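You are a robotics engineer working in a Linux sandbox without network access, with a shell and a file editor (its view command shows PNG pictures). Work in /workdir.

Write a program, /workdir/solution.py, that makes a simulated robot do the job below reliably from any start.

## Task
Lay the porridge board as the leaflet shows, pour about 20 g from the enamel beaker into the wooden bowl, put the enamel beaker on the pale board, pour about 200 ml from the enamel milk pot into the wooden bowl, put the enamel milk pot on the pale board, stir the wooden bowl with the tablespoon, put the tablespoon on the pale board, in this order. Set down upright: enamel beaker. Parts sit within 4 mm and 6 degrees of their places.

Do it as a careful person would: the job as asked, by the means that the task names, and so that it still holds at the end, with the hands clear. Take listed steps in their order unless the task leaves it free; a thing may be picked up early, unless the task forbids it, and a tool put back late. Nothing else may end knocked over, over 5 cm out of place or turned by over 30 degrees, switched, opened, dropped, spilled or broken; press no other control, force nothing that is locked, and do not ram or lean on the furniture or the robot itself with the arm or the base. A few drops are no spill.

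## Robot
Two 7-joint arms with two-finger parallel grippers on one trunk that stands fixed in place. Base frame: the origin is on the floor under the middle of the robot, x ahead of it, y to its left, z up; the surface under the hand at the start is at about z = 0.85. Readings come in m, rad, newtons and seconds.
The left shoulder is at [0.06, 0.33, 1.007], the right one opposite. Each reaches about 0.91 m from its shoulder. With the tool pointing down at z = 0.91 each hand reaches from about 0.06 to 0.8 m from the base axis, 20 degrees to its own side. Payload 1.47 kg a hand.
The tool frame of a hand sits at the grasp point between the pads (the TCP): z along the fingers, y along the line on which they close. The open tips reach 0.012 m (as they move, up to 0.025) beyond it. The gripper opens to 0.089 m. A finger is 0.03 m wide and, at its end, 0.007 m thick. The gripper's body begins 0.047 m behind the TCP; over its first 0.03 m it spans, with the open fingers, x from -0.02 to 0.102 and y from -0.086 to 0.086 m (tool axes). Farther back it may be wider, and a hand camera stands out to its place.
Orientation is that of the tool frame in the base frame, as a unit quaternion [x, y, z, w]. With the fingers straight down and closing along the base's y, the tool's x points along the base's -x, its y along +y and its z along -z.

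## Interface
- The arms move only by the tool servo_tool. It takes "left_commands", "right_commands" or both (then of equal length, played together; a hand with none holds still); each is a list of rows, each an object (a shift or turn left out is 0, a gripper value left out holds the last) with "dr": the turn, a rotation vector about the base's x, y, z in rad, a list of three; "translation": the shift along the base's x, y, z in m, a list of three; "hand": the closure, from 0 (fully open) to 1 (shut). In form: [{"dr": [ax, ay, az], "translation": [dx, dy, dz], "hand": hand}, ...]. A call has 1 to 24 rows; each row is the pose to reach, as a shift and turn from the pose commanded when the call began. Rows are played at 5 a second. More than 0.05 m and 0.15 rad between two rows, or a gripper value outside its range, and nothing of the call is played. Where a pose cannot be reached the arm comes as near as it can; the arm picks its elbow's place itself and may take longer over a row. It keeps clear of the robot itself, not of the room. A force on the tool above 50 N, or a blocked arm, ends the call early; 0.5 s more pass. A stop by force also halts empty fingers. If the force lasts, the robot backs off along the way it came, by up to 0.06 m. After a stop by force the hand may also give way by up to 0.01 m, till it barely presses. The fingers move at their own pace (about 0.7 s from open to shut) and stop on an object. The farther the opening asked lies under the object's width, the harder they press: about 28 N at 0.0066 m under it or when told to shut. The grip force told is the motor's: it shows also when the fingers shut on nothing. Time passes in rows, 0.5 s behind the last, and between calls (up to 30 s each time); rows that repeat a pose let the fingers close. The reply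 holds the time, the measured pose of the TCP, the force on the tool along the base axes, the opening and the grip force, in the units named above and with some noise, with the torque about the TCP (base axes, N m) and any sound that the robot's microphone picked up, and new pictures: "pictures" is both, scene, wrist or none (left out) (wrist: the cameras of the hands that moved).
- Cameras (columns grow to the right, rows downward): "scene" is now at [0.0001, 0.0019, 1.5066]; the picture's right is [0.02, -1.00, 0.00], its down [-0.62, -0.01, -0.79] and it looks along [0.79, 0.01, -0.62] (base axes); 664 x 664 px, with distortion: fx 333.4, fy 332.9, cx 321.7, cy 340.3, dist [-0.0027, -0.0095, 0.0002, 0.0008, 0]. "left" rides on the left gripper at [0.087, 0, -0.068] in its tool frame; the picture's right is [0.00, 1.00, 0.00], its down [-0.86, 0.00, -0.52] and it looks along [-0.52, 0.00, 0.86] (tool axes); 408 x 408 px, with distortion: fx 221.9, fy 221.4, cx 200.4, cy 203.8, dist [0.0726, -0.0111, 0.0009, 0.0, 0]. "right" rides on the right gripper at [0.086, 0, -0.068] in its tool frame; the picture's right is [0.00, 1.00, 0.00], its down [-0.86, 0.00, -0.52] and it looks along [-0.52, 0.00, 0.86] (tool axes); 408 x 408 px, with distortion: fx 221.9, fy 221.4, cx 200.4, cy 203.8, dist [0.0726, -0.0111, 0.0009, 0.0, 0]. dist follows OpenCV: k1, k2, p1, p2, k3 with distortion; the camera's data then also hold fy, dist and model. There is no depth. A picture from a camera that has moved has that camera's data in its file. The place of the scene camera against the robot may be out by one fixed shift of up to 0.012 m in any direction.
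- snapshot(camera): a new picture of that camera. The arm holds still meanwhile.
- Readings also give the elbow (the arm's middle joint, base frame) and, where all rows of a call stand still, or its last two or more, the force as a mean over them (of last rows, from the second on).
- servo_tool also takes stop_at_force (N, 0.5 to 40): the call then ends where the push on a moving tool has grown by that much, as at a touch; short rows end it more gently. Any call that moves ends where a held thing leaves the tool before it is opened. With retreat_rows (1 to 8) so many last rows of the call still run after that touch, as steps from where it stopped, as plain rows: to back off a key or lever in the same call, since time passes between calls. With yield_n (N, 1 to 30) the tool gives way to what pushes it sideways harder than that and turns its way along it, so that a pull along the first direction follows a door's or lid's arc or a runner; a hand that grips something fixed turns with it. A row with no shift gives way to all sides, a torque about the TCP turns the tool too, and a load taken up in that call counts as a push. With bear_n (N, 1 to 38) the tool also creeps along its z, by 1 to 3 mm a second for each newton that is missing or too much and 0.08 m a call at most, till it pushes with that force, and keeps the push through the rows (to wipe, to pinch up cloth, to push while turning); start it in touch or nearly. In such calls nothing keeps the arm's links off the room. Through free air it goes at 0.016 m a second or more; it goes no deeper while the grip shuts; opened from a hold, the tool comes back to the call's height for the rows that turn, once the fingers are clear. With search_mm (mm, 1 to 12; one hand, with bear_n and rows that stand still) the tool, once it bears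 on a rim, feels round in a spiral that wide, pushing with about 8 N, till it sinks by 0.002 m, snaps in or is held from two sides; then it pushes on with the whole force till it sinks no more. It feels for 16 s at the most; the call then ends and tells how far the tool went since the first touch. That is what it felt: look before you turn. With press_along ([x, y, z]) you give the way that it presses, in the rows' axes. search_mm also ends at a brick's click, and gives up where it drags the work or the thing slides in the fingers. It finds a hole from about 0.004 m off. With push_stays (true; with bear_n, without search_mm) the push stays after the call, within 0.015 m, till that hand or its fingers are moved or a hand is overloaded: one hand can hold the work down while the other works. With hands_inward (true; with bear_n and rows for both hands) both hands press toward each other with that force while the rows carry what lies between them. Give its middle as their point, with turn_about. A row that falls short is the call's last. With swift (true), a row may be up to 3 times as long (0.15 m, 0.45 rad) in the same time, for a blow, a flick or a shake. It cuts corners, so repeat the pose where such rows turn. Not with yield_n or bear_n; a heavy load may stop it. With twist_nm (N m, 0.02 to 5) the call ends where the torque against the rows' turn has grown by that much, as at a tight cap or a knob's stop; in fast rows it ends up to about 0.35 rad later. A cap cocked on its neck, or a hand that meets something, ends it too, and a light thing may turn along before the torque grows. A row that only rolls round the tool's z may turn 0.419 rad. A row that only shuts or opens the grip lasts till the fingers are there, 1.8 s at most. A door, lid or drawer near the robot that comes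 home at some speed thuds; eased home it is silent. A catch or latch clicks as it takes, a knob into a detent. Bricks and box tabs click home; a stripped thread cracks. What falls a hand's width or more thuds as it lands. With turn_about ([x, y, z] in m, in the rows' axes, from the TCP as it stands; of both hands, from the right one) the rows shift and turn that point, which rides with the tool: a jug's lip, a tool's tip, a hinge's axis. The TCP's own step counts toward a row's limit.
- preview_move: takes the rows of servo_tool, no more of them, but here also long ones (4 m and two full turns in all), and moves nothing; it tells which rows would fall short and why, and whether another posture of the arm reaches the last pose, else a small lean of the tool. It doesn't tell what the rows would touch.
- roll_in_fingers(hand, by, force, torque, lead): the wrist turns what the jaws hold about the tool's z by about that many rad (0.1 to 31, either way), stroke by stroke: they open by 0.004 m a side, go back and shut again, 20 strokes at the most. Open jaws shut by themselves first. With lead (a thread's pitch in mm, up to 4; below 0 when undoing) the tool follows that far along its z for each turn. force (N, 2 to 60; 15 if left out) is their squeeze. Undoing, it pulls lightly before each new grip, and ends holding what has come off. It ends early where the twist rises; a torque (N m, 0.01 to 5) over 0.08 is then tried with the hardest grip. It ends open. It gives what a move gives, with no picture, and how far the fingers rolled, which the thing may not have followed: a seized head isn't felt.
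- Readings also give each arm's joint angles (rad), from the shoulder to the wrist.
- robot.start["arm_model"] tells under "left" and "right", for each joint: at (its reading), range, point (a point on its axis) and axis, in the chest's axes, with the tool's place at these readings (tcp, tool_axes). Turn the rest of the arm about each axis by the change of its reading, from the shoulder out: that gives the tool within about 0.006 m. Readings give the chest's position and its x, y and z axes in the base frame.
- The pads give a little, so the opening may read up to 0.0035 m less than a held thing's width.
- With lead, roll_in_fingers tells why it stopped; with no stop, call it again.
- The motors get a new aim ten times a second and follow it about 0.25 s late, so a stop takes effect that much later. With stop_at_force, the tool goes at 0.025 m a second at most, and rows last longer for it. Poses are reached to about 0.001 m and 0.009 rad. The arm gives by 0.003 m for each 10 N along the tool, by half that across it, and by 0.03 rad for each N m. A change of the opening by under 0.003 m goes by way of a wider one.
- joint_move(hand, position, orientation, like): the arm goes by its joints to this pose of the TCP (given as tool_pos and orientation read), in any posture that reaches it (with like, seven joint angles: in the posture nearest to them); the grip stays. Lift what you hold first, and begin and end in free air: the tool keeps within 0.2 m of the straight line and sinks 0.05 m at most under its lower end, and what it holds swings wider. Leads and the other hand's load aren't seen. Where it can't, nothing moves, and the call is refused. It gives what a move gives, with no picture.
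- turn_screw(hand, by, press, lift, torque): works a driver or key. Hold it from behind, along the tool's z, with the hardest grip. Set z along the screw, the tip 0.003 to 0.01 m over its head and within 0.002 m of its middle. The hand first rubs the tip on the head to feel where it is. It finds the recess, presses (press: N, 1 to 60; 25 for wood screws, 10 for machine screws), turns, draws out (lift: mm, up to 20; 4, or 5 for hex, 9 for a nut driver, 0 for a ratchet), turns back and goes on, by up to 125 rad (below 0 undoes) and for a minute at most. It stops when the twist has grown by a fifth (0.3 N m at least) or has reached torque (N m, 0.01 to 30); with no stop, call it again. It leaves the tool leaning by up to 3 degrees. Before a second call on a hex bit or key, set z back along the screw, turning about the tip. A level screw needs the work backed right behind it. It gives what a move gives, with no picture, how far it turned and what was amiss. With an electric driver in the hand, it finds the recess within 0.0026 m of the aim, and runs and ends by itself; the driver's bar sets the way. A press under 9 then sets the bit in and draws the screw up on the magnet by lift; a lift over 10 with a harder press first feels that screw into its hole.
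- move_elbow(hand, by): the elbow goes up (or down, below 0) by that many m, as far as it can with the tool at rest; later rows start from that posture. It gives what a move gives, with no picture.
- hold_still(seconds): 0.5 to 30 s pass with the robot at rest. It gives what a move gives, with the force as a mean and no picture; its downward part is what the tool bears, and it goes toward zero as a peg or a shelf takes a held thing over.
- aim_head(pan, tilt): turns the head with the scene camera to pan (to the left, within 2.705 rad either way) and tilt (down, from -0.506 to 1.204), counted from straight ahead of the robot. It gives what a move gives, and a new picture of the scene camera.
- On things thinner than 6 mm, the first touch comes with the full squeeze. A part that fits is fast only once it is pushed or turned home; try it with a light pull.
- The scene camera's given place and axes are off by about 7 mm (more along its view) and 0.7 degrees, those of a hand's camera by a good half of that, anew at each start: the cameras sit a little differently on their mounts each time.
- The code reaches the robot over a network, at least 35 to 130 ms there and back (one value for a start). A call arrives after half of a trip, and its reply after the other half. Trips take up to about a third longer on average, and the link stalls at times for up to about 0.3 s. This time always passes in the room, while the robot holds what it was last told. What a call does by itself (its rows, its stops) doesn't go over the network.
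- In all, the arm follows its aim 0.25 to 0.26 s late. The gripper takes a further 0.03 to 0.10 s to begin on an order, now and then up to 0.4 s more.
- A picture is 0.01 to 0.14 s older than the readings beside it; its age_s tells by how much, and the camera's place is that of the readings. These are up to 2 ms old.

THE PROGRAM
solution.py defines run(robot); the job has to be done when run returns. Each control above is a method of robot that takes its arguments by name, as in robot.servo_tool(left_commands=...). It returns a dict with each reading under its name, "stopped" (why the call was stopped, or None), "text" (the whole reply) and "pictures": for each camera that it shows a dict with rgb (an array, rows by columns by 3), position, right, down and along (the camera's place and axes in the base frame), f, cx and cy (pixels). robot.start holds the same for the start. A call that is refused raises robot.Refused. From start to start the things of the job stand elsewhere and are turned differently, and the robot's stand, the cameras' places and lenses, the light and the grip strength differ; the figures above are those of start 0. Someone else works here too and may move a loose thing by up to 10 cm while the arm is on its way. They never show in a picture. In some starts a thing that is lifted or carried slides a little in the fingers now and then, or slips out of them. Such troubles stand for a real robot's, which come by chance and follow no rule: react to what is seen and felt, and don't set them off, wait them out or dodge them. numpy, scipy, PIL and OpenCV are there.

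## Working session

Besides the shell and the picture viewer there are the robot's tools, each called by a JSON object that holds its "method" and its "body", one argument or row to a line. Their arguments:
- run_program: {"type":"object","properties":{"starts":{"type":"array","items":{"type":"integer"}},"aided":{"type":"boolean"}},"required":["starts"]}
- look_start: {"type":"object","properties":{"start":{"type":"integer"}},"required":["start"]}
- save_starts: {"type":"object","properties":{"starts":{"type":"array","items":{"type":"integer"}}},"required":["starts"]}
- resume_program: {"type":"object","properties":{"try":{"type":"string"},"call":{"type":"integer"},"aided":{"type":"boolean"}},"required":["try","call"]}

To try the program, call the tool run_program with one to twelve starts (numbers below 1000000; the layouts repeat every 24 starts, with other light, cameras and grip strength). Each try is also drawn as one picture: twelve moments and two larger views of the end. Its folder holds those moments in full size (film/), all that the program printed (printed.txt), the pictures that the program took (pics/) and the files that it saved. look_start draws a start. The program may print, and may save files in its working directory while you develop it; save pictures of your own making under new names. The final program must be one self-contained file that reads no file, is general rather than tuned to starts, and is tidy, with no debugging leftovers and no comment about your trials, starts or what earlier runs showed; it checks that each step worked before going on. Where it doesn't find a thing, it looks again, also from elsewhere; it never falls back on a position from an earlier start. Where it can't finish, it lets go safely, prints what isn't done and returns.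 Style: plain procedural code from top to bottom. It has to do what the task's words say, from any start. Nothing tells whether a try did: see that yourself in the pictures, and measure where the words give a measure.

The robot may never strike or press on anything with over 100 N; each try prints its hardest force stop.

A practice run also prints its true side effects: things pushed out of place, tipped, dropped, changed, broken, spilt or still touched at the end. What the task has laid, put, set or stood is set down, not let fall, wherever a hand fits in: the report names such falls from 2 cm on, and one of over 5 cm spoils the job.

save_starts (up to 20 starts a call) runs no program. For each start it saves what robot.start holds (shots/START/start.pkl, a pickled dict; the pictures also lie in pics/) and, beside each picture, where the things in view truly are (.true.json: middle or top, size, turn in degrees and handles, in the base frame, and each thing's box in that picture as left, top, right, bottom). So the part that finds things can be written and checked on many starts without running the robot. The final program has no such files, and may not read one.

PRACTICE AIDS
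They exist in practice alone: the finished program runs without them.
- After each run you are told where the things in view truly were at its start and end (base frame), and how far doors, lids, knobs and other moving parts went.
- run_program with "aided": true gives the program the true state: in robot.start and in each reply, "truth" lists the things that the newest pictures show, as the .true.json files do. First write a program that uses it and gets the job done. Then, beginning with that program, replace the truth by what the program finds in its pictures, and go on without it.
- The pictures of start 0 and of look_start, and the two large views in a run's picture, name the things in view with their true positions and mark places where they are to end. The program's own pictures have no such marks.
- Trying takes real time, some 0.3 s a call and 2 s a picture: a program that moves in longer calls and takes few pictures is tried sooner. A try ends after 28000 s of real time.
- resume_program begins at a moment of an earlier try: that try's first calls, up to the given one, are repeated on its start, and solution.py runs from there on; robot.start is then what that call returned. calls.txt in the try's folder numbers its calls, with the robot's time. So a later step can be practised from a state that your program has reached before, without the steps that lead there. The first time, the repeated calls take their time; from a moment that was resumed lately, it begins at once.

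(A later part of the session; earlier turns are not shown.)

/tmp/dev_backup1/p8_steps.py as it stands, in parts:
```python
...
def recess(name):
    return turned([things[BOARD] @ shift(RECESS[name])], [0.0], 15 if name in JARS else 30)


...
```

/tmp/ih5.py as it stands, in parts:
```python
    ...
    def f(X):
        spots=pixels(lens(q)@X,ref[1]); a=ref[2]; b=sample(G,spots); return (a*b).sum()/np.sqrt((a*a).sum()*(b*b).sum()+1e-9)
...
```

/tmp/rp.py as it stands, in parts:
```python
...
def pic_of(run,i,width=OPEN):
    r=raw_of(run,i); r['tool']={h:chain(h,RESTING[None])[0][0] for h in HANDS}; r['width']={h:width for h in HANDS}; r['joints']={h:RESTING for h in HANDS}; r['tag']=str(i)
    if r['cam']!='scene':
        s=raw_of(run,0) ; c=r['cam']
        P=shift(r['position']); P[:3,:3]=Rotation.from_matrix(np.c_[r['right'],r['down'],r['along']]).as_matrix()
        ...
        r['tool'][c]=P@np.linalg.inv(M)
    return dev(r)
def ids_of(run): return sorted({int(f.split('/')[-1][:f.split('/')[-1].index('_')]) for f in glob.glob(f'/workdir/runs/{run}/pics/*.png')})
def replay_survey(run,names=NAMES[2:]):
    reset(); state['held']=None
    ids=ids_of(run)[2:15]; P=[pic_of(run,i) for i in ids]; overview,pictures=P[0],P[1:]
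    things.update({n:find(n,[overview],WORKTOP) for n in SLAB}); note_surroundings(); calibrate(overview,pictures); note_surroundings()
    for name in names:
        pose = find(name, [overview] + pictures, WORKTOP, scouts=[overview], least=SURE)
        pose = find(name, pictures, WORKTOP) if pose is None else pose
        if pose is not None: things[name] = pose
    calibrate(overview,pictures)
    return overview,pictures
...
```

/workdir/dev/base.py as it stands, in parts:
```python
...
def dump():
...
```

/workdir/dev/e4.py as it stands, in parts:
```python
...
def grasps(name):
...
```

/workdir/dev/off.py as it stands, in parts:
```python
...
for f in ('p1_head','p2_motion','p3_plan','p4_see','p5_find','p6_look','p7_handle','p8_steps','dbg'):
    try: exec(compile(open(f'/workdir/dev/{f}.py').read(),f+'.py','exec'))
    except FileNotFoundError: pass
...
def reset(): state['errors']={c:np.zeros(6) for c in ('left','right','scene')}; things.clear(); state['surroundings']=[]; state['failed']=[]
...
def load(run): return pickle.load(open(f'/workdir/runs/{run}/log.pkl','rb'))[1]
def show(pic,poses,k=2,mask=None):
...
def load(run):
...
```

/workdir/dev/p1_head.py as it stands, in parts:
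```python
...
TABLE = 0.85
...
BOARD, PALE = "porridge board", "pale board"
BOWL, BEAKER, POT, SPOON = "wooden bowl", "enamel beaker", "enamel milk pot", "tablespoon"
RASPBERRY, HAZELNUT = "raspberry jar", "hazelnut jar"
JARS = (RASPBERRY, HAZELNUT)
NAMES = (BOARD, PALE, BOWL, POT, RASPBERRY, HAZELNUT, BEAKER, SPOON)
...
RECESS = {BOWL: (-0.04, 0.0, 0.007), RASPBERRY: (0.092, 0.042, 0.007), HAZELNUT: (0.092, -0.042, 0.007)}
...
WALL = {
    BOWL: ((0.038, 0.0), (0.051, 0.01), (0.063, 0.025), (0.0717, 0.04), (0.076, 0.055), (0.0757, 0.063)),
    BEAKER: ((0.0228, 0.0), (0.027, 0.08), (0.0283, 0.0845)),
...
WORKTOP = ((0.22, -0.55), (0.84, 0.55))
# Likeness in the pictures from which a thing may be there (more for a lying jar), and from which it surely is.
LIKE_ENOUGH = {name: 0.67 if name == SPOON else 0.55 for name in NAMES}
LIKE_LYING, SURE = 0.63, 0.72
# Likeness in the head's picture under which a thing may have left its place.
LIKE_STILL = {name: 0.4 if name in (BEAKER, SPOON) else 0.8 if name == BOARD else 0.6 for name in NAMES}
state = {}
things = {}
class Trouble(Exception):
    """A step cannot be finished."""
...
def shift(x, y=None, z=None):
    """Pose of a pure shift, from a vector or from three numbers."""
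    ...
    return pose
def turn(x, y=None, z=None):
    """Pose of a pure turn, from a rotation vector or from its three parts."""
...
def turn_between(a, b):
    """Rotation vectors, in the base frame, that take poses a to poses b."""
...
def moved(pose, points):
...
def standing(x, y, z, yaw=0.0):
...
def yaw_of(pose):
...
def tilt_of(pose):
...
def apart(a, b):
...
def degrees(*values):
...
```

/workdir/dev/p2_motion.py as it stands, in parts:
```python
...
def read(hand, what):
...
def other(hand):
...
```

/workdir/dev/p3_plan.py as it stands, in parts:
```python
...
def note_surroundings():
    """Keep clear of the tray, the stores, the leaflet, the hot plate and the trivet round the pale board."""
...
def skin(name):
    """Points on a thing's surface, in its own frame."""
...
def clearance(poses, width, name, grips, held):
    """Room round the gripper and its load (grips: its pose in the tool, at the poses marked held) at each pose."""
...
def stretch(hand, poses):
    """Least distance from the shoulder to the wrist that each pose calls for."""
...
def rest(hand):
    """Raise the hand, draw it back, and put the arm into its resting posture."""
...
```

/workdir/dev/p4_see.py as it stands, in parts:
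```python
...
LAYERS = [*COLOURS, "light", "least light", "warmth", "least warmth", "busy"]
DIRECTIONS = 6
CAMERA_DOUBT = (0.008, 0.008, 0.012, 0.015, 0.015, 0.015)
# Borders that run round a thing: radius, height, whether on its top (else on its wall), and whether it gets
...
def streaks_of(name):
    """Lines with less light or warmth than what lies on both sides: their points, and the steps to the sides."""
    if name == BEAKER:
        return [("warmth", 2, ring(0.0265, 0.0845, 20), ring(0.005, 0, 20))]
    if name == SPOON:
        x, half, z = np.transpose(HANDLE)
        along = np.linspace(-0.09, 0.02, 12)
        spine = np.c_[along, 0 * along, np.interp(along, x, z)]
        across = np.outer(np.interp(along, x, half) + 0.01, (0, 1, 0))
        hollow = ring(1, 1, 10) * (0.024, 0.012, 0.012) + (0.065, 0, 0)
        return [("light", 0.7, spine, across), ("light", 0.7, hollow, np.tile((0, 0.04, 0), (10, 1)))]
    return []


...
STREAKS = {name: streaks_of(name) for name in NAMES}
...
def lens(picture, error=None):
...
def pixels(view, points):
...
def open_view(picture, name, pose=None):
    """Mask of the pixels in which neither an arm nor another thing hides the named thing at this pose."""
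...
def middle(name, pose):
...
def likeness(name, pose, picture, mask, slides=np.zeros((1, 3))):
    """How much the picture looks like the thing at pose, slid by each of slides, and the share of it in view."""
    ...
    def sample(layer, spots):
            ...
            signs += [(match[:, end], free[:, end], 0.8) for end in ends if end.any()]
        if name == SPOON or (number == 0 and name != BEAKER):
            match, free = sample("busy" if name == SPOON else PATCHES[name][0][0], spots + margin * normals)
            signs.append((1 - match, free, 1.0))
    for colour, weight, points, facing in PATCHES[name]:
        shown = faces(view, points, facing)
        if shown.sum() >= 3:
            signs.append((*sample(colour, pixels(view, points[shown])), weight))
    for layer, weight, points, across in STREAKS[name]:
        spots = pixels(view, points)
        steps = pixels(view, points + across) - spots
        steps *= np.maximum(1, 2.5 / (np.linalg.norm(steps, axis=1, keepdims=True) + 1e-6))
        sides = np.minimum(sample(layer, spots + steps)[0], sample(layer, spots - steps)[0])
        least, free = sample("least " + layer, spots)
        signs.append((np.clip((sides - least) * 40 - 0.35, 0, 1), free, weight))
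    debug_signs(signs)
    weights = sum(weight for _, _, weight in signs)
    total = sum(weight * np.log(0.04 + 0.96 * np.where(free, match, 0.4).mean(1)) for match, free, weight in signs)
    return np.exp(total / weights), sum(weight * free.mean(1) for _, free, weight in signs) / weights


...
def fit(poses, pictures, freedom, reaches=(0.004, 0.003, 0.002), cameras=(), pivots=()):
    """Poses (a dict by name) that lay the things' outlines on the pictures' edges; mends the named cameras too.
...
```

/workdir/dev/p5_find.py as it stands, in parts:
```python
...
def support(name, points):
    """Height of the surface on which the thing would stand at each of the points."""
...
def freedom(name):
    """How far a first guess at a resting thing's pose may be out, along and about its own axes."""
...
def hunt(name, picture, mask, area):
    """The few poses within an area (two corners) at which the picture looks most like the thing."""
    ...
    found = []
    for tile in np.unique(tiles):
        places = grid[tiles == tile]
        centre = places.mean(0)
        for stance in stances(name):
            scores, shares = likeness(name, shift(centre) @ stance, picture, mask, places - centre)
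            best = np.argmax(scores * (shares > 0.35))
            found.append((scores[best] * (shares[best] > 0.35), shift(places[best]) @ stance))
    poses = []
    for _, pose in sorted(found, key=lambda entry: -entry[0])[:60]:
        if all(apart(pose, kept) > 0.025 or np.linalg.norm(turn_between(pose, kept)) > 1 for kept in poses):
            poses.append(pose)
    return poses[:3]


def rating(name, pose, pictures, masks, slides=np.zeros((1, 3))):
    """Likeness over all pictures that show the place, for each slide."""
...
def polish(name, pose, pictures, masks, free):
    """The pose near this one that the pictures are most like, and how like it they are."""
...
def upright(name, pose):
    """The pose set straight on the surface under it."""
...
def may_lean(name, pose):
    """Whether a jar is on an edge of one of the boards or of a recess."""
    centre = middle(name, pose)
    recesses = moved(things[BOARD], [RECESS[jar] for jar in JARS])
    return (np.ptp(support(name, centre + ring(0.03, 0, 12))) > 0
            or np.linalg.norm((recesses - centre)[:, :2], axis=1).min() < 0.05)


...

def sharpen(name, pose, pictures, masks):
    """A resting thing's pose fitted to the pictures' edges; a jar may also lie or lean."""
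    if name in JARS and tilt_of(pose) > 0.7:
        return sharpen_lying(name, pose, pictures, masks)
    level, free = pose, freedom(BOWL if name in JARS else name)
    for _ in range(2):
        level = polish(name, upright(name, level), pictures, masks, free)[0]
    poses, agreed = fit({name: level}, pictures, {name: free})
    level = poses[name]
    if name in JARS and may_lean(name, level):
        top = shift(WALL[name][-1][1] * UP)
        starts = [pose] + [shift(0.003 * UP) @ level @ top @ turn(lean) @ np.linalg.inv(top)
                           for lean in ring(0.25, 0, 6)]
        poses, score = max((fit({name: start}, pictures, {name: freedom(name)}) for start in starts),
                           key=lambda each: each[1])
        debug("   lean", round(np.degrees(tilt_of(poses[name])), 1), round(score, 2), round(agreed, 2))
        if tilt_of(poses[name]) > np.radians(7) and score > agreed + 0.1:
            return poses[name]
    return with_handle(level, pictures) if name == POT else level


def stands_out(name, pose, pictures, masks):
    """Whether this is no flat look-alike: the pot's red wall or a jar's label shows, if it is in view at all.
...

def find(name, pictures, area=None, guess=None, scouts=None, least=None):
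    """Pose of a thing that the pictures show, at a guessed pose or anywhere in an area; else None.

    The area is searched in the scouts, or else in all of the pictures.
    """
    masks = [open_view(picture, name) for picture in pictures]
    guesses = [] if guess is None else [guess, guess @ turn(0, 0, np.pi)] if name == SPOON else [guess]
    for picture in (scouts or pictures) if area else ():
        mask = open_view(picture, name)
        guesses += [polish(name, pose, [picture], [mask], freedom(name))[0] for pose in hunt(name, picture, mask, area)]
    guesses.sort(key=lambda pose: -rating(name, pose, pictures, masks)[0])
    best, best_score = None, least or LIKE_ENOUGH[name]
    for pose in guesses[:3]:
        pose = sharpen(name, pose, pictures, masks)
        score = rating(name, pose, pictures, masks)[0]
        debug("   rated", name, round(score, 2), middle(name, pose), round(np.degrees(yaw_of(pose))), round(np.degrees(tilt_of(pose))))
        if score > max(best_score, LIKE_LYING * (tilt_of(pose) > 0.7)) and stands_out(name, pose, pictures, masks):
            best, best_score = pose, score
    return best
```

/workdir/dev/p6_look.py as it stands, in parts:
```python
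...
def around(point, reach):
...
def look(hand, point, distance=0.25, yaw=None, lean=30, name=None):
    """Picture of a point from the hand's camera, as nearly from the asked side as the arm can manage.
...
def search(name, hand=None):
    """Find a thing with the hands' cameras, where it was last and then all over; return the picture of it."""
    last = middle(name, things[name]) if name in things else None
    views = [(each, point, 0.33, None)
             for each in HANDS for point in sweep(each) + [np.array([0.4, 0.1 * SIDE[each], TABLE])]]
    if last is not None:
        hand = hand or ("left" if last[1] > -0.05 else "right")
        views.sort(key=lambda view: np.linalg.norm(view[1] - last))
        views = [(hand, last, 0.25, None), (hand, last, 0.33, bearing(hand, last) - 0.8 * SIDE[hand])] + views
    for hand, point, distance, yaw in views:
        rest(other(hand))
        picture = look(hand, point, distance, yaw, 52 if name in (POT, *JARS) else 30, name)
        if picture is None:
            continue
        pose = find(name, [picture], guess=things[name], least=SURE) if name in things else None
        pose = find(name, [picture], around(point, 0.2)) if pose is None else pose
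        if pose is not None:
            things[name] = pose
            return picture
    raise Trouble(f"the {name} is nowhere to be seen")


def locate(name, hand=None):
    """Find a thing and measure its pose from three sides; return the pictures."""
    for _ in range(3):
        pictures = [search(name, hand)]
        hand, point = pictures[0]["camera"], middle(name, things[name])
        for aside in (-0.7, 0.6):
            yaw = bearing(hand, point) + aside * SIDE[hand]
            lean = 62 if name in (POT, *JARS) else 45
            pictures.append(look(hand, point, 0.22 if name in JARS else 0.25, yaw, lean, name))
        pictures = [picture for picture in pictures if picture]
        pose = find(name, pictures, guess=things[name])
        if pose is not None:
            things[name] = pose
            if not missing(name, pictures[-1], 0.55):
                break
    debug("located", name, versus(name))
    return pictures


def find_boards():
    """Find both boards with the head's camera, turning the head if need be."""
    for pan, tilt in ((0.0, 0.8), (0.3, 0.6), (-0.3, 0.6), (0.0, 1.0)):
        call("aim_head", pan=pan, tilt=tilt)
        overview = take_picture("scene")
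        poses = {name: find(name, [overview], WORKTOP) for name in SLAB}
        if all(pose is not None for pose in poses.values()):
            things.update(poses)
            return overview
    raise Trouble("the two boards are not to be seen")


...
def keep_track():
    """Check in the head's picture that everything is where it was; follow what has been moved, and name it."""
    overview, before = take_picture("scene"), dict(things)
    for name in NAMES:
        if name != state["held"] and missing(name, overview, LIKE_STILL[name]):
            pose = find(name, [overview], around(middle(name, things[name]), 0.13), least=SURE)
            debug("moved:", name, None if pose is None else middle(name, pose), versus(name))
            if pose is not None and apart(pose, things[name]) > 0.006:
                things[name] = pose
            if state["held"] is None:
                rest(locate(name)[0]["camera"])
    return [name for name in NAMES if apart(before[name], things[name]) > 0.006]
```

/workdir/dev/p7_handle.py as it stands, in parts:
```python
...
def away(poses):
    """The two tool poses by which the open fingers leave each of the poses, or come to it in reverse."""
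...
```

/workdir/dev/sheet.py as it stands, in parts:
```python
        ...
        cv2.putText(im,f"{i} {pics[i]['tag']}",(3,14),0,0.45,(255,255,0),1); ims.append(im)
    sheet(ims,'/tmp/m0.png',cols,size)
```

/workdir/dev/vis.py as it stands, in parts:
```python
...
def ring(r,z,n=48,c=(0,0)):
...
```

```bash
cd /workdir; cp -r dev /tmp/dev_020; sed -i 's/(0.076, 0.055), (0.0757, 0.063))/(0.0767, 0.055), (0.0746, 0.063))/' dev/p1_head.py; cat > /tmp/r2.py <<'E'
exec(open('/tmp/rp.py').read())
run='020_start100'
_d=debug
def debug(*a): pass
o,P=replay_survey(run)
debug=_d
things[BOWL]=things[BOARD]@shift(RECESS[BOWL]); things[RASPBERRY]=things[BOARD]@shift(RECESS[RASPBERRY])
Q=[pic_of(run,i) for i in (199,203,206)]
things[HAZELNUT]=find(HAZELNUT,Q,around((0.69,0),0.1))
pickle.dump((dict(things),state['errors'],state['surroundings']),open('/tmp/st100.pkl','wb'))
for w in (0.066,0.056):
  out=[]
  for g,c in grasps(HAZELNUT):
    pose=things[HAZELNUT]@g; head=np.r_[away(pose)[::-1],[pose]]
    out.append((round(clearance(head[None],w,HAZELNUT,None,np.zeros(3,bool)).min(),4),round(stretch('left',head).max(),3),round(stretch('right',head).max(),3),np.round(pose[:3,2],2)))
  print(w); [print(o) for o in sorted(out,key=lambda o:-o[0])[:8]]
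E
python /tmp/r2.py > /tmp/r2.txt & cat > /tmp/r3.py <<'E'
exec(open('/tmp/rp.py').read())
run='020_start117'
_d=debug
def debug(*a): pass
o,P=replay_survey(run)
things[BOWL]=standing(0.534,0.191,0.857); things[RASPBERRY]=things[BOARD]@shift(RECESS[RASPBERRY]); things[HAZELNUT]=things[BOARD]@shift(RECESS[HAZELNUT])
things[POT]=standing(0.712,0.248,0.861,np.radians(121))@shift(-0.02,0,0); things[BEAKER]=standing(0.755,0.335,0.861)
pickle.dump((dict(things),state['errors'],state['surroundings']),open('/tmp/st117.pkl','wb'))
debug=_d
Q=[pic_of(run,i) for i in (596,599,602,605,608,611)]
T=standing(0.434,0.266,0.855,np.radians(-107)); ims=[]
for p in Q:
    m=open_view(p,SPOON); s,sh=likeness(SPOON,T,p,m)
    print(p['tag'],s,sh,[ (round(float(np.where(f,a,0.4).mean()),2),round(float(f.mean()),2),w) for a,f,w in SIGNS])
    find(SPOON,[p],around((0.45,0.25),0.2))
    im=show(p,{SPOON:T},3,m); u,v=(pixels(lens(p),middle(SPOON,T))*3).astype(int); im=np.pad(im,((300,300),(300,300),(0,0)))[v:v+600,u:u+600]; ims.append(im)
cv2.imwrite('/tmp/m0.png',np.hstack(ims[1:4])[...,::-1])
E
python /tmp/r3.py; wait; cat /tmp/r2.txt
```

```text
596 [0.5667] [0.825] [(0.66, 0.75, 1.0), (0.65, 1.0, 0.8), (0.52, 0.71, 0.8), (0.73, 0.71, 1.0), (0.66, 0.79, 1.0), (0.89, 0.93, 1.0), (0.43, 0.75, 0.7), (0.1, 1.0, 0.7)]
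   rated tablespoon 0.62 [0.4465 0.2731 0.874 ] -110 0
   rated tablespoon 0.58 [0.4467 0.2502 0.874 ] 77 0
   rated tablespoon 0.53 [0.4533 0.1452 0.874 ] 116 0
599 [0.5671] [0.8403] [(0.64, 0.75, 1.0), (0.62, 1.0, 0.8), (0.46, 0.71, 0.8), (0.69, 0.86, 1.0), (0.71, 0.75, 1.0), (0.88, 0.93, 1.0), (0.41, 0.75, 0.7), (0.14, 1.0, 0.7)]
   rated tablespoon 0.64 [0.4393 0.2745 0.874 ] -106 0
   rated tablespoon 0.63 [0.4563 0.1449 0.874 ] 119 0
   rated tablespoon 0.59 [0.4451 0.2566 0.874 ] 76 0
602 [0.5465] [0.799] [(0.52, 0.68, 1.0), (0.41, 1.0, 0.8), (0.49, 0.57, 0.8), (0.71, 0.93, 1.0), (0.64, 0.71, 1.0), (0.83, 0.96, 1.0), (0.62, 0.5, 0.7), (0.16, 1.0, 0.7)]
   rated tablespoon 0.6 [0.4354 0.2707 0.858 ] -109 0
   rated tablespoon 0.58 [0.4417 0.2618 0.874 ] 77 0
   rated tablespoon 0.57 [0.4613 0.1552 0.874 ] 123 0
605 [0.5914] [0.7822] [(0.72, 0.68, 1.0), (0.86, 1.0, 0.8), (0.58, 0.57, 0.8), (0.64, 0.93, 1.0), (0.72, 0.71, 1.0), (0.89, 0.93, 1.0), (0.25, 0.58, 0.7), (0.18, 0.8, 0.7)]
   rated tablespoon 0.55 [0.4241 0.2642 0.858 ] -100 0
   rated tablespoon 0.61 [0.4785 0.1402 0.874 ] 150 0
   rated tablespoon 0.57 [0.4253 0.1352 0.858 ] 99 0
608 [0.4735] [0.5283] [(0.49, 0.36, 1.0), (0.4, 0.0, 0.8), (0.47, 0.71, 0.8), (0.58, 0.36, 1.0), (0.6, 0.75, 1.0), (0.83, 0.86, 1.0), (0.14, 0.75, 0.7), (0.24, 0.4, 0.7)]
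   rated tablespoon 0.54 [0.4413 0.2642 0.874 ] 62 0
   rated tablespoon 0.49 [0.6102 0.2885 0.858 ] 0 0
   rated tablespoon 0.51 [0.4439 0.2629 0.874 ] -114 0
611 [0.4781] [0.7387] [(0.54, 0.71, 1.0), (0.89, 1.0, 0.8), (0.43, 0.71, 0.8), (0.66, 0.64, 1.0), (0.57, 0.71, 1.0), (0.63, 0.64, 1.0), (0.18, 0.75, 0.7), (0.09, 0.8, 0.7)]
   rated tablespoon 0.54 [0.4263 0.25   0.858 ] 61 0
   rated tablespoon 0.53 [0.4535 0.2623 0.874 ] -114 0
   rated tablespoon 0.51 [0.471  0.3273 0.858 ] -114 0
   lying [ 0.6987 -0.0156  0.8724] 0.63 [ 0.6981 -0.0148  0.874 ] 0.61
   rated hazelnut jar 0.67 [ 0.6981 -0.0148  0.874 ] -110 90
   lying [ 0.6985 -0.0153  0.8729] 0.62 [ 0.6981 -0.0148  0.874 ] 0.61
   rated hazelnut jar 0.67 [ 0.6981 -0.0148  0.874 ] -111 90
   lying [ 0.6986 -0.0154  0.8727] 0.62 [ 0.6981 -0.0148  0.874 ] 0.61
   rated hazelnut jar 0.67 [ 0.6981 -0.0148  0.874 ] -111 90
0.066
(np.float64(0.0056), np.float64(0.59), np.float64(0.675), array([ 0.16, -0.31, -0.94]))
(np.float64(-0.0109), np.float64(0.668), np.float64(0.727), array([-0.08, -0.23, -0.97]))
(np.float64(-0.0149), np.float64(0.662), np.float64(0.772), array([-0.14, -0.41, -0.9 ]))
(np.float64(-0.0191), np.float64(0.66), np.float64(0.814), array([-0.2 , -0.58, -0.79]))
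(np.float64(-0.027), np.float64(0.745), np.float64(0.78), array([-0.32, -0.15, -0.94]))
(np.float64(-1.0), np.float64(0.723), np.float64(0.857), array([-0.39, -0.51, -0.76]))
(np.float64(-1.0), np.float64(0.733), np.float64(0.82), array([-0.36, -0.34, -0.87]))
(np.float64(-1.0), np.float64(0.783), np.float64(0.898), array([-0.57, -0.45, -0.68]))
0.056
(np.float64(0.0089), np.float64(0.59), np.float64(0.675), array([ 0.16, -0.31, -0.94]))
(np.float64(-0.0066), np.float64(0.668), np.float64(0.727), array([-0.08, -0.23, -0.97]))
(np.float64(-0.0105), np.float64(0.662), np.float64(0.772), array([-0.14, -0.41, -0.9 ]))
(np.float64(-0.0145), np.float64(0.66), np.float64(0.814), array([-0.2 , -0.58, -0.79]))
(np.float64(-0.0229), np.float64(0.745), np.float64(0.78), array([-0.32, -0.15, -0.94]))
(np.float64(-1.0), np.float64(0.723), np.float64(0.857), array([-0.39, -0.51, -0.76]))
(np.float64(-1.0), np.float64(0.733), np.float64(0.82), array([-0.36, -0.34, -0.87]))
(np.float64(-1.0), np.float64(0.783), np.float64(0.898), array([-0.57, -0.45, -0.68]))
```

View /tmp/m0.png

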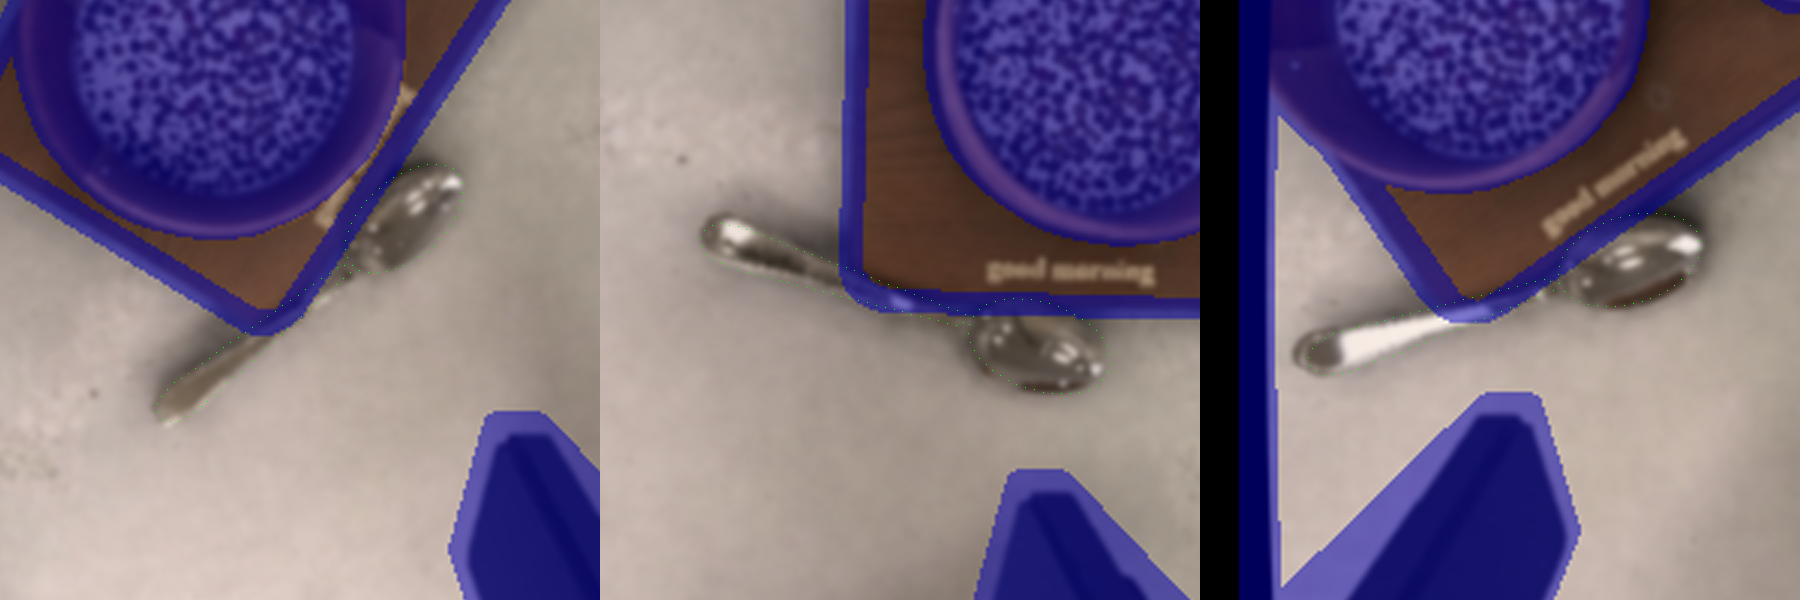

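```bash
cd /workdir; cat > /tmp/ed1.py <<'E'
import re
def sub(f,a,b,n=1):
    p=f'/workdir/dev/{f}.py'; s=open(p).read(); assert s.count(a)==n,(f,a,s.count(a)); open(p,'w').write(s.replace(a,b))
E
cat > /tmp/ed2.py <<'E'
exec(open('/tmp/ed1.py').read())
sub('p1_head','''# Likeness in the pictures from which a thing may be there (more for a lying jar), and from which it surely is.
LIKE_ENOUGH = {name: 0.67 if name == SPOON else 0.55 for name in NAMES}
LIKE_LYING, SURE = 0.63, 0.72
''','''# Likeness in the pictures from which a thing may be there (more for a lying jar), under which it is not,
# and from which it surely is.
LIKE_ENOUGH = {name: 0.67 if name == SPOON else 0.55 for name in NAMES}
LIKE_LYING, FAINT, SURE = 0.63, 0.5, 0.72
''')
# streaks
sub('p4_see','''        return [("warmth", 2, ring(0.0265, 0.0845, 20), ring(0.005, 0, 20))]''','''        return [(["warmth"], 2, ring(0.0265, 0.0845, 20), ring(0.005, 0, 20))]''')
sub('p4_see','''        return [("light", 0.7, spine, across), ("light", 0.7, hollow, np.tile((0, 0.04, 0), (10, 1)))]''',
'''        return [(["light", "brown"], 0.7, *line) for line in ((spine, across), (hollow, (0, 0.04, 0)))]''')
sub('p4_see','''    """Lines with less light or warmth than what lies on both sides: their points, and the steps to the sides."""''',
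'''    """Lines that each side outdoes in one of some layers: the layers, a weight, points, and steps to the sides."""''')
sub('p4_see','''    for layer, weight, points, across in STREAKS[name]:''','''    for layers, weight, points, across in STREAKS[name]:''')
sub('p4_see','''        sides = np.minimum(sample(layer, spots + steps)[0], sample(layer, spots - steps)[0])
        least, free = sample("least " + layer, spots)
        signs.append((np.clip((sides - least) * 40 - 0.35, 0, 1), free, weight))
''','''        rises = [[(sample(layer, spots + side * steps)[0] - sample(CONTRAST[layer][0], spots)[0]) * CONTRAST[layer][1]
                  for layer in layers] for side in (-1, 1)]
        signs.append((np.clip(np.max(rises, 1).min(0) - 0.35, 0, 1), sample("busy", spots)[1], weight))
''')
sub('p4_see','''DIRECTIONS = 6
''','''# For a layer in which a thin line shows: the layer in which the line itself is read, and a gain.
CONTRAST = {"light": ("least light", 40), "warmth": ("least warmth", 40), "brown": ("brown", 1.8)}
DIRECTIONS = 6
''')
# finding
sub('p5_find','''    poses = []
    for _, pose in sorted(found, key=lambda entry: -entry[0])[:60]:
        if all(apart(pose, kept) > 0.025 or np.linalg.norm(turn_between(pose, kept)) > 1 for kept in poses):
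            poses.append(pose)
    return poses[:3]
''','''    return distinct([pose for _, pose in sorted(found, key=lambda entry: -entry[0])[:60]])[:3]


def distinct(poses):
    """The poses without those that are much like an earlier one."""
    kept = []
    for pose in poses:
        if all(apart(pose, each) > 0.025 or np.linalg.norm(turn_between(pose, each)) > 1 for each in kept):
            kept.append(pose)
    return kept
''')
sub('p5_find','''    """Whether a jar is on an edge of one of the boards or of a recess."""
    centre = middle(name, pose)
    recesses = moved(things[BOARD], [RECESS[jar] for jar in JARS])
    return (np.ptp(support(name, centre + ring(0.03, 0, 12))) > 0
''','''    """Whether a jar or the spoon is on an edge of one of the boards or of a recess."""
    centre = middle(name, pose)
    parts = moved(pose, skin(name)) if name == SPOON else centre[None]
    recesses = moved(things[BOARD], [RECESS[jar] for jar in JARS])
    return (np.ptp(support(name, np.concatenate(parts[:, None] + ring(0.03, 0, 12)))) > 0
''')
sub('p5_find','''def sharpen(name, pose, pictures, masks):
    """A resting thing's pose fitted to the pictures' edges; a jar may also lie or lean."""
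''','''def sharpen_propped(level, pictures, masks):
    """The spoon's pose where an edge may hold up either end: the level one, unless the pictures show otherwise."""
    flat, found = standing(*level[:2, 3], TABLE, yaw_of(level)), []
    for back, front in np.mgrid[:3, :3].reshape(2, -1).T[:-1] * 0.014:
        pose = flat @ shift(0, 0, 0.4 * back + 0.6 * front) @ turn(0, (back - front) / 0.16, 0)
        for _ in range(2):
            pose, score = polish(SPOON, pose, pictures, masks, freedom(SPOON))
        found.append((score, pose))
    pose = max(found, key=lambda each: each[0])[1]
    pose = fit({SPOON: pose}, pictures, {SPOON: (0.02, 0.02, 0.004, 1e-6, 0.05, 0.1)})[0][SPOON]
    gain = rating(SPOON, pose, pictures, masks)[0] - rating(SPOON, level, pictures, masks)[0]
    debug("   propped", middle(SPOON, pose), round(np.degrees(tilt_of(pose)), 1), round(gain, 2))
    return pose if gain > 0.04 else level


def sharpen(name, pose, pictures, masks):
    """A resting thing's pose fitted to the pictures' edges; a jar may also lie or lean, the spoon be propped up."""
''')
sub('p5_find','''        if tilt_of(poses[name]) > np.radians(7) and score > agreed + 0.1:
            return poses[name]
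''','''        if score > agreed + 0.1:
            return poses[name] if tilt_of(poses[name]) > np.radians(7) else upright(name, poses[name])
    if name == SPOON and len(pictures) > 1 and may_lean(name, level):
        return sharpen_propped(level, pictures, masks)
''')
s=open('/workdir/dev/p5_find.py').read(); i=s.index('def find(name')
s=s[:i]+'''def suspects(name, pictures, area):
    """Poses in an area at which one of the pictures looks most like the thing."""
    found = []
    for picture in pictures:
        mask = open_view(picture, name)
        found += [polish(name, pose, [picture], [mask], freedom(name))[0] for pose in hunt(name, picture, mask, area)]
    return found


def last_seen(name):
    """The thing's last known pose, if any; the spoon's also with its ends changed over."""
    yaws = (0, np.pi) if name == SPOON else (0,)
    return [things[name] @ turn(0, 0, yaw) for yaw in yaws if name in things]


def enough(name, pose, pictures):
    """Likeness from which the thing is taken to be there: less if several pictures show what the first ones did not."""
    if len(pictures) == 1:
        return LIKE_LYING if name in JARS and tilt_of(pose) > 0.7 else LIKE_ENOUGH[name]
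    first = state["first pictures"]
    before = rating(name, pose, first, [open_view(picture, name) for picture in first])[0]
    return np.clip(before + 0.2, FAINT, LIKE_ENOUGH[name])


def find(name, pictures, guesses, least=None):
    """Pose of a thing that the pictures show near one of the guessed poses; else None."""
    masks = [open_view(picture, name) for picture in pictures]
    guesses = sorted(guesses, key=lambda pose: -rating(name, pose, pictures, masks)[0])
    best, best_score = None, FAINT
    for pose in guesses[:2] + [pose for pose in distinct(guesses)[1:3] if pose is not guesses[1]]:
        pose = sharpen(name, pose, pictures, masks)
        score = rating(name, pose, pictures, masks)[0]
        debug("   rated", name, len(pictures), round(score, 2), round(least or enough(name, pose, pictures), 2), middle(name, pose), round(np.degrees(yaw_of(pose))), round(np.degrees(tilt_of(pose))))
        if score > max(best_score, least or enough(name, pose, pictures)) and stands_out(name, pose, pictures, masks):
            best, best_score = pose, score
    return best


'''
open('/workdir/dev/p5_find.py','w').write(s)
# looking
sub('p6_look','''    for hand, point, distance, yaw in views:
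        rest(other(hand))
        picture = look(hand, point, distance, yaw, 52 if name in (POT, *JARS) else 30, name)
        if picture is None:
            continue
        pose = find(name, [picture], guess=things[name], least=SURE) if name in things else None
        pose = find(name, [picture], around(point, 0.2)) if pose is None else pose
        if pose is not None:
            things[name] = pose
            return picture
    raise Trouble(f"the {name} is nowhere to be seen")
''','''    pictures, guesses, pose = [], last_seen(name), None
    for hand, point, distance, yaw in views:
        rest(other(hand))
        picture = look(hand, point, distance, yaw, 52 if name in (POT, *JARS) else 30, name)
        if picture is None:
            continue
        pictures.append(picture)
        pose = find(name, [picture], last_seen(name), SURE)
        if pose is None:
            fresh = suspects(name, [picture], around(point, 0.2))
            pose, guesses = find(name, [picture], fresh), guesses + fresh
        if pose is None and len(pictures) > 1:
            pose = find(name, pictures, guesses)
        if pose is not None:
            break
    pose = find(name, pictures, guesses, FAINT) if pose is None else pose
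    if pose is None:
        raise Trouble(f"the {name} is nowhere to be seen")
    things[name] = pose
    return max(pictures, key=lambda picture: rating(name, pose, [picture], [open_view(picture, name)])[0])
''')
sub('p6_look','''        hand, point = pictures[0]["camera"], middle(name, things[name])
''','''        hand, point = pictures[0]["camera"], middle(name, things[name])
        rest(other(hand))
''')
sub('p6_look','''find(name, pictures, guess=things[name])''','''find(name, pictures, last_seen(name))''')
sub('p6_look','''find(name, [overview], WORKTOP) for''','''find(name, [overview], suspects(name, [overview], WORKTOP)) for''')
sub('p6_look','''        pose = find(name, [overview] + pictures, WORKTOP, scouts=[overview], least=SURE)
        pose = find(name, pictures, WORKTOP) if pose is None else pose
''','''        pose = find(name, [overview] + pictures, suspects(name, [overview], WORKTOP), SURE)
        pose = find(name, pictures, suspects(name, pictures, WORKTOP)) if pose is None else pose
''')
sub('p6_look','''    note_surroundings()
    for name in NAMES[2:]:''','''    note_surroundings()
    state["first pictures"] = pictures
    for name in NAMES[2:]:''')
sub('p6_look','''            pose = find(name, [overview], around(middle(name, things[name]), 0.13), least=SURE)
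''','''            area = around(middle(name, things[name]), 0.13)
            pose = find(name, [overview], suspects(name, [overview], area), SURE)
''')
E
python /tmp/ed2.py
python - <<'E'
s=open('/tmp/rp.py').read()
s=s.replace("find(n,[overview],WORKTOP)","find(n,[overview],suspects(n,[overview],WORKTOP))").replace("    for name in names:","    state['first pictures']=pictures\n    for name in names:")
s=s.replace("find(name, [overview] + pictures, WORKTOP, scouts=[overview], least=SURE)","find(name, [overview] + pictures, suspects(name, [overview], WORKTOP), SURE)").replace("find(name, pictures, WORKTOP)","find(name, pictures, suspects(name, pictures, WORKTOP))")
s+='''
def restore_st(run,k):
    reset(); state['held']=None; t,state['errors'],state['surroundings']=pickle.load(open(f'/tmp/st{k}.pkl','rb')); things.update(t); state['first pictures']=[pic_of(run,i) for i in ids_of(run)[3:15]]
'''
open('/tmp/rp.py','w').write(s)
E
cat > /tmp/r4.py <<'E'
exec(open('/tmp/rp.py').read())
run='020_start117'; restore_st(run,117)
Q=[pic_of(run,i) for i in (596,599,602,605,608,611)]; G=[]
for k,p in enumerate(Q):
    t=time.time(); f=suspects(SPOON,[p],around((0.45,0.25),0.2)); G+=f; print(p['tag']); find(SPOON,[p],f)
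    if k: T=find(SPOON,Q[:k+1],G)
    print('  t',time.time()-t)
ims=[]
for p in Q:
    m=open_view(p,SPOON); s,sh=likeness(SPOON,T,p,m)
    print(p['tag'],s,sh,[ (round(float(np.where(f,a,0.4).mean()),2),round(float(f.mean()),2)) for a,f,w in SIGNS])
    im=show(p,{SPOON:T},2); u,v=(pixels(lens(p),middle(SPOON,T))*2).astype(int); im=np.pad(im,((200,200),(200,200),(0,0)))[v:v+400,u:u+400]; ims.append(im)
cv2.imwrite('/tmp/m0.png',np.hstack(ims[:4])[...,::-1])
E
python /tmp/r4.py
```

```text
596
   rated tablespoon 1 0.69 0.67 [0.4314 0.2658 0.858 ] -110 0
   rated tablespoon 1 0.61 0.67 [0.4301 0.2627 0.858 ] 65 0
   rated tablespoon 1 0.6 0.67 [0.4231 0.1382 0.858 ] 94 0
  t 2.483208179473877
599
   rated tablespoon 1 0.66 0.67 [0.4381 0.2686 0.874 ] -109 0
   rated tablespoon 1 0.6 0.67 [0.4342 0.2555 0.874 ] 66 0
   rated tablespoon 1 0.63 0.67 [0.4563 0.1449 0.874 ] 119 0
   propped [0.4339 0.2644 0.8597] 6.8 0.0
   rated tablespoon 2 0.68 0.51 [0.4325 0.2656 0.858 ] -109 0
   propped [0.4336 0.2659 0.8687] 8.4 0.03
   rated tablespoon 2 0.66 0.5 [0.4461 0.2734 0.874 ] -111 0
   propped [0.4335 0.2609 0.8623] 4.0 0.01
   rated tablespoon 2 0.63 0.57 [0.4298 0.2623 0.858 ] 64 0
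   propped [0.4254 0.1391 0.8651] 5.7 -0.0
   rated tablespoon 2 0.6 0.58 [0.4227 0.138  0.858 ] 94 0
  t 4.078868865966797
602
   rated tablespoon 1 0.73 0.67 [0.4354 0.2707 0.858 ] -109 0
   rated tablespoon 1 0.61 0.67 [0.4237 0.1343 0.858 ] 98 0
   rated tablespoon 1 0.63 0.67 [0.4606 0.1503 0.874 ] 128 0
   propped [0.4355 0.2657 0.8629] 9.7 -0.02
   rated tablespoon 3 0.69 0.51 [0.4332 0.2692 0.858 ] -110 0
   propped [0.4345 0.264  0.862 ] 9.9 -0.0
   rated tablespoon 3 0.7 0.51 [0.4324 0.2658 0.858 ] -110 0
   propped [0.434  0.2611 0.8634] 4.1 -0.0
   rated tablespoon 3 0.64 0.58 [0.4318 0.2619 0.858 ] 65 0
   propped [0.4214 0.1384 0.8537] 2.4 0.0
   rated tablespoon 3 0.61 0.58 [0.4225 0.1379 0.858 ] 94 0
  t 4.875213146209717
605
   rated tablespoon 1 0.67 0.67 [0.4336 0.2684 0.858 ] -107 0
   rated tablespoon 1 0.69 0.67 [0.4204 0.1349 0.858 ] 94 0
   rated tablespoon 1 0.62 0.67 [0.4764 0.1421 0.874 ] 151 0
   propped [0.4345 0.2655 0.8608] 5.8 0.01
   rated tablespoon 4 0.69 0.52 [0.4348 0.2683 0.858 ] -108 0
   propped [0.4342 0.2655 0.8622] 4.7 0.03
   rated tablespoon 4 0.67 0.51 [0.4301 0.2643 0.858 ] -108 0
   propped [0.4215 0.138  0.855 ] 1.1 0.01
   rated tablespoon 4 0.61 0.55 [0.4208 0.1353 0.858 ] 94 0
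   propped [0.4314 0.262  0.8557] 0.3 0.01
   rated tablespoon 4 0.61 0.59 [0.4326 0.2618 0.858 ] 67 0
  t 4.9312591552734375
608
   rated tablespoon 1 0.59 0.67 [0.4413 0.2641 0.874 ] 62 0
   rated tablespoon 1 0.58 0.67 [0.6257 0.1555 0.858 ] -99 0
   rated tablespoon 1 0.51 0.67 [0.6381 0.3164 0.858 ] -92 0
   propped [0.4316 0.2663 0.8642] 5.6 0.02
   rated tablespoon 5 0.67 0.53 [0.4349 0.2676 0.858 ] -108 0
   propped [0.4316 0.2663 0.8646] 5.4 0.03
   rated tablespoon 5 0.67 0.5 [0.4299 0.2666 0.858 ] -109 0
   propped [0.4216 0.1377 0.855 ] 1.6 0.0
   rated tablespoon 5 0.61 0.57 [0.4215 0.1374 0.858 ] 93 0
   propped [0.4328 0.2617 0.8586] 1.2 -0.01
   rated tablespoon 5 0.61 0.6 [0.433  0.2597 0.858 ] 65 0
  t 6.284555912017822
611
   rated tablespoon 1 0.53 0.67 [0.4535 0.2623 0.874 ] -114 0
   rated tablespoon 1 0.52 0.67 [0.6241 0.1001 0.858 ] -102 0
   rated tablespoon 1 0.53 0.67 [0.4329 0.1335 0.874 ] 95 0
   propped [0.4339 0.2652 0.8645] 7.4 0.01
   rated tablespoon 6 0.64 0.5 [0.4295 0.2666 0.858 ] -109 0
   propped [0.4334 0.2659 0.8676] 9.7 0.07
   rated tablespoon 6 0.66 0.5 [0.4334 0.2659 0.8676] -112 10
   propped [0.4215 0.1377 0.8558] 1.8 0.0
   rated tablespoon 6 0.6 0.56 [0.4271 0.1356 0.858 ] 98 0
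   propped [0.4335 0.2615 0.8628] 5.0 0.0
   rated tablespoon 6 0.59 0.58 [0.431  0.2618 0.858 ] 66 0
  t 7.208970546722412
596 [0.6972] [0.8905] [(0.67, 0.86), (0.72, 1.0), (0.67, 0.86), (0.64, 0.86), (0.64, 0.82), (0.91, 0.93), (0.63, 0.83), (0.6, 1.0)]
599 [0.6838] [0.8668] [(0.67, 0.86), (0.69, 1.0), (0.59, 0.86), (0.66, 0.79), (0.72, 0.82), (0.84, 0.89), (0.63, 0.75), (0.54, 1.0)]
602 [0.7415] [0.844] [(0.77, 0.82), (0.86, 1.0), (0.72, 0.71), (0.72, 0.89), (0.56, 0.75), (0.88, 0.96), (0.55, 0.58), (0.86, 1.0)]
605 [0.699] [0.793] [(0.79, 0.79), (0.84, 1.0), (0.71, 0.71), (0.7, 0.82), (0.53, 0.68), (0.82, 0.79), (0.42, 0.58), (0.78, 1.0)]
608 [0.5234] [0.5935] [(0.42, 0.43), (0.4, 0.0), (0.58, 0.86), (0.6, 0.39), (0.68, 0.82), (0.83, 0.89), (0.28, 0.83), (0.3, 0.5)]
611 [0.5127] [0.7755] [(0.48, 0.71), (0.86, 1.0), (0.36, 0.71), (0.67, 0.64), (0.48, 0.71), (0.74, 0.71), (0.44, 0.92), (0.14, 0.9)]
```

View /tmp/m0.png

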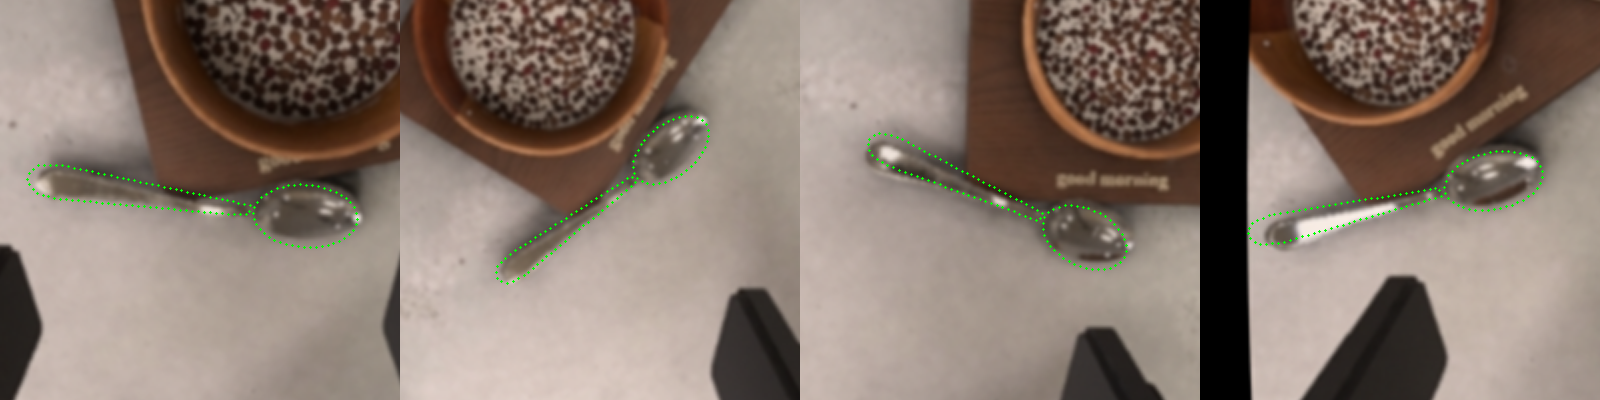

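```bash
cd /workdir; cat > /tmp/r5.py <<'E'
exec(open('/tmp/rp.py').read())
run='020_start117'; restore_st(run,117)
Q=[pic_of(run,i) for i in (596,599,602,605,608,611)]; ims=[]
for T in (standing(0.4215,0.1365,0.85,np.radians(94)),standing(0.4563,0.1449,0.866,np.radians(119))):
  for p in Q[:4]:
    m=open_view(p,SPOON); s,sh=likeness(SPOON,T,p,m)
    print(p['tag'],s,sh,[ (round(float(np.where(f,a,0.4).mean()),2),round(float(f.mean()),2)) for a,f,w in SIGNS])
    im=show(p,{SPOON:T},2,m); u,v=(pixels(lens(p),middle(SPOON,T))*2).astype(int); im=np.pad(im,((200,200),(200,200),(0,0)))[v:v+400,u:u+400]; ims.append(im)
  print([(p['tag'],np.round(np.ravel(likeness(SPOON,T,p,open_view(p,SPOON))),2)) for p in state['first pictures']])
cv2.imwrite('/tmp/m0.png',np.vstack([np.hstack(ims[:4]),np.hstack(ims[4:])])[...,::-1])
E
python /tmp/r5.py
```

```text
596 [0.5926] [0.8145] [(0.56, 0.68), (0.49, 1.0), (0.51, 0.83), (0.69, 0.68), (0.3, 0.68), (0.88, 0.86), (0.63, 0.92), (0.76, 1.0)]
599 [0.6209] [0.8041] [(0.61, 0.68), (0.64, 1.0), (0.54, 0.71), (0.7, 0.75), (0.32, 0.68), (0.81, 0.75), (0.65, 1.0), (0.8, 1.0)]
602 [0.6189] [0.7692] [(0.58, 0.64), (0.76, 0.86), (0.43, 0.71), (0.57, 0.86), (0.34, 0.61), (0.79, 0.68), (0.7, 0.92), (1.0, 1.0)]
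605 [0.6631] [0.8033] [(0.65, 0.64), (0.83, 0.86), (0.52, 0.71), (0.52, 0.89), (0.39, 0.71), (0.83, 0.79), (1.0, 1.0), (0.83, 0.9)]
[('9', array([0.3 , 0.77])), ('12', array([0.35, 0.8 ])), ('16', array([0.42, 0.82])), ('19', array([0.36, 0.55])), ('22', array([0.36, 0.22])), ('26', array([0.37, 0.71])), ('33', array([0.34, 0.71])), ('36', array([0.34, 0.78])), ('40', array([0.42, 0.82])), ('43', array([0.44, 0.05])), ('46', array([0.42, 0.  ])), ('50', array([0.42, 0.  ]))]
596 [0.5791] [0.5537] [(0.64, 0.68), (0.68, 1.0), (0.64, 0.43), (0.63, 0.61), (0.37, 0.29), (0.54, 0.32), (0.38, 0.5), (0.78, 0.7)]
599 [0.6436] [0.647] [(0.7, 0.79), (0.84, 1.0), (0.8, 0.71), (0.65, 0.61), (0.34, 0.39), (0.58, 0.36), (0.57, 0.75), (0.82, 0.7)]
602 [0.582] [0.6999] [(0.66, 0.86), (0.68, 1.0), (0.58, 0.71), (0.5, 0.93), (0.37, 0.5), (0.55, 0.29), (0.6, 0.67), (0.75, 0.7)]
605 [0.5202] [0.7836] [(0.59, 0.82), (0.61, 0.86), (0.63, 0.71), (0.5, 0.89), (0.34, 0.71), (0.66, 0.71), (0.18, 0.75), (0.71, 0.8)]
[('9', array([0.32, 0.47])), ('12', array([0.34, 0.66])), ('16', array([0.4, 0.8])), ('19', array([0.31, 0.5 ])), ('22', array([0.34, 0.23])), ('26', array([0.35, 0.7 ])), ('33', array([0.32, 0.63])), ('36', array([0.33, 0.67])), ('40', array([0.42, 0.8 ])), ('43', array([0.43, 0.01])), ('46', array([0.42, 0.  ])), ('50', array([0.42, 0.  ]))]
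```

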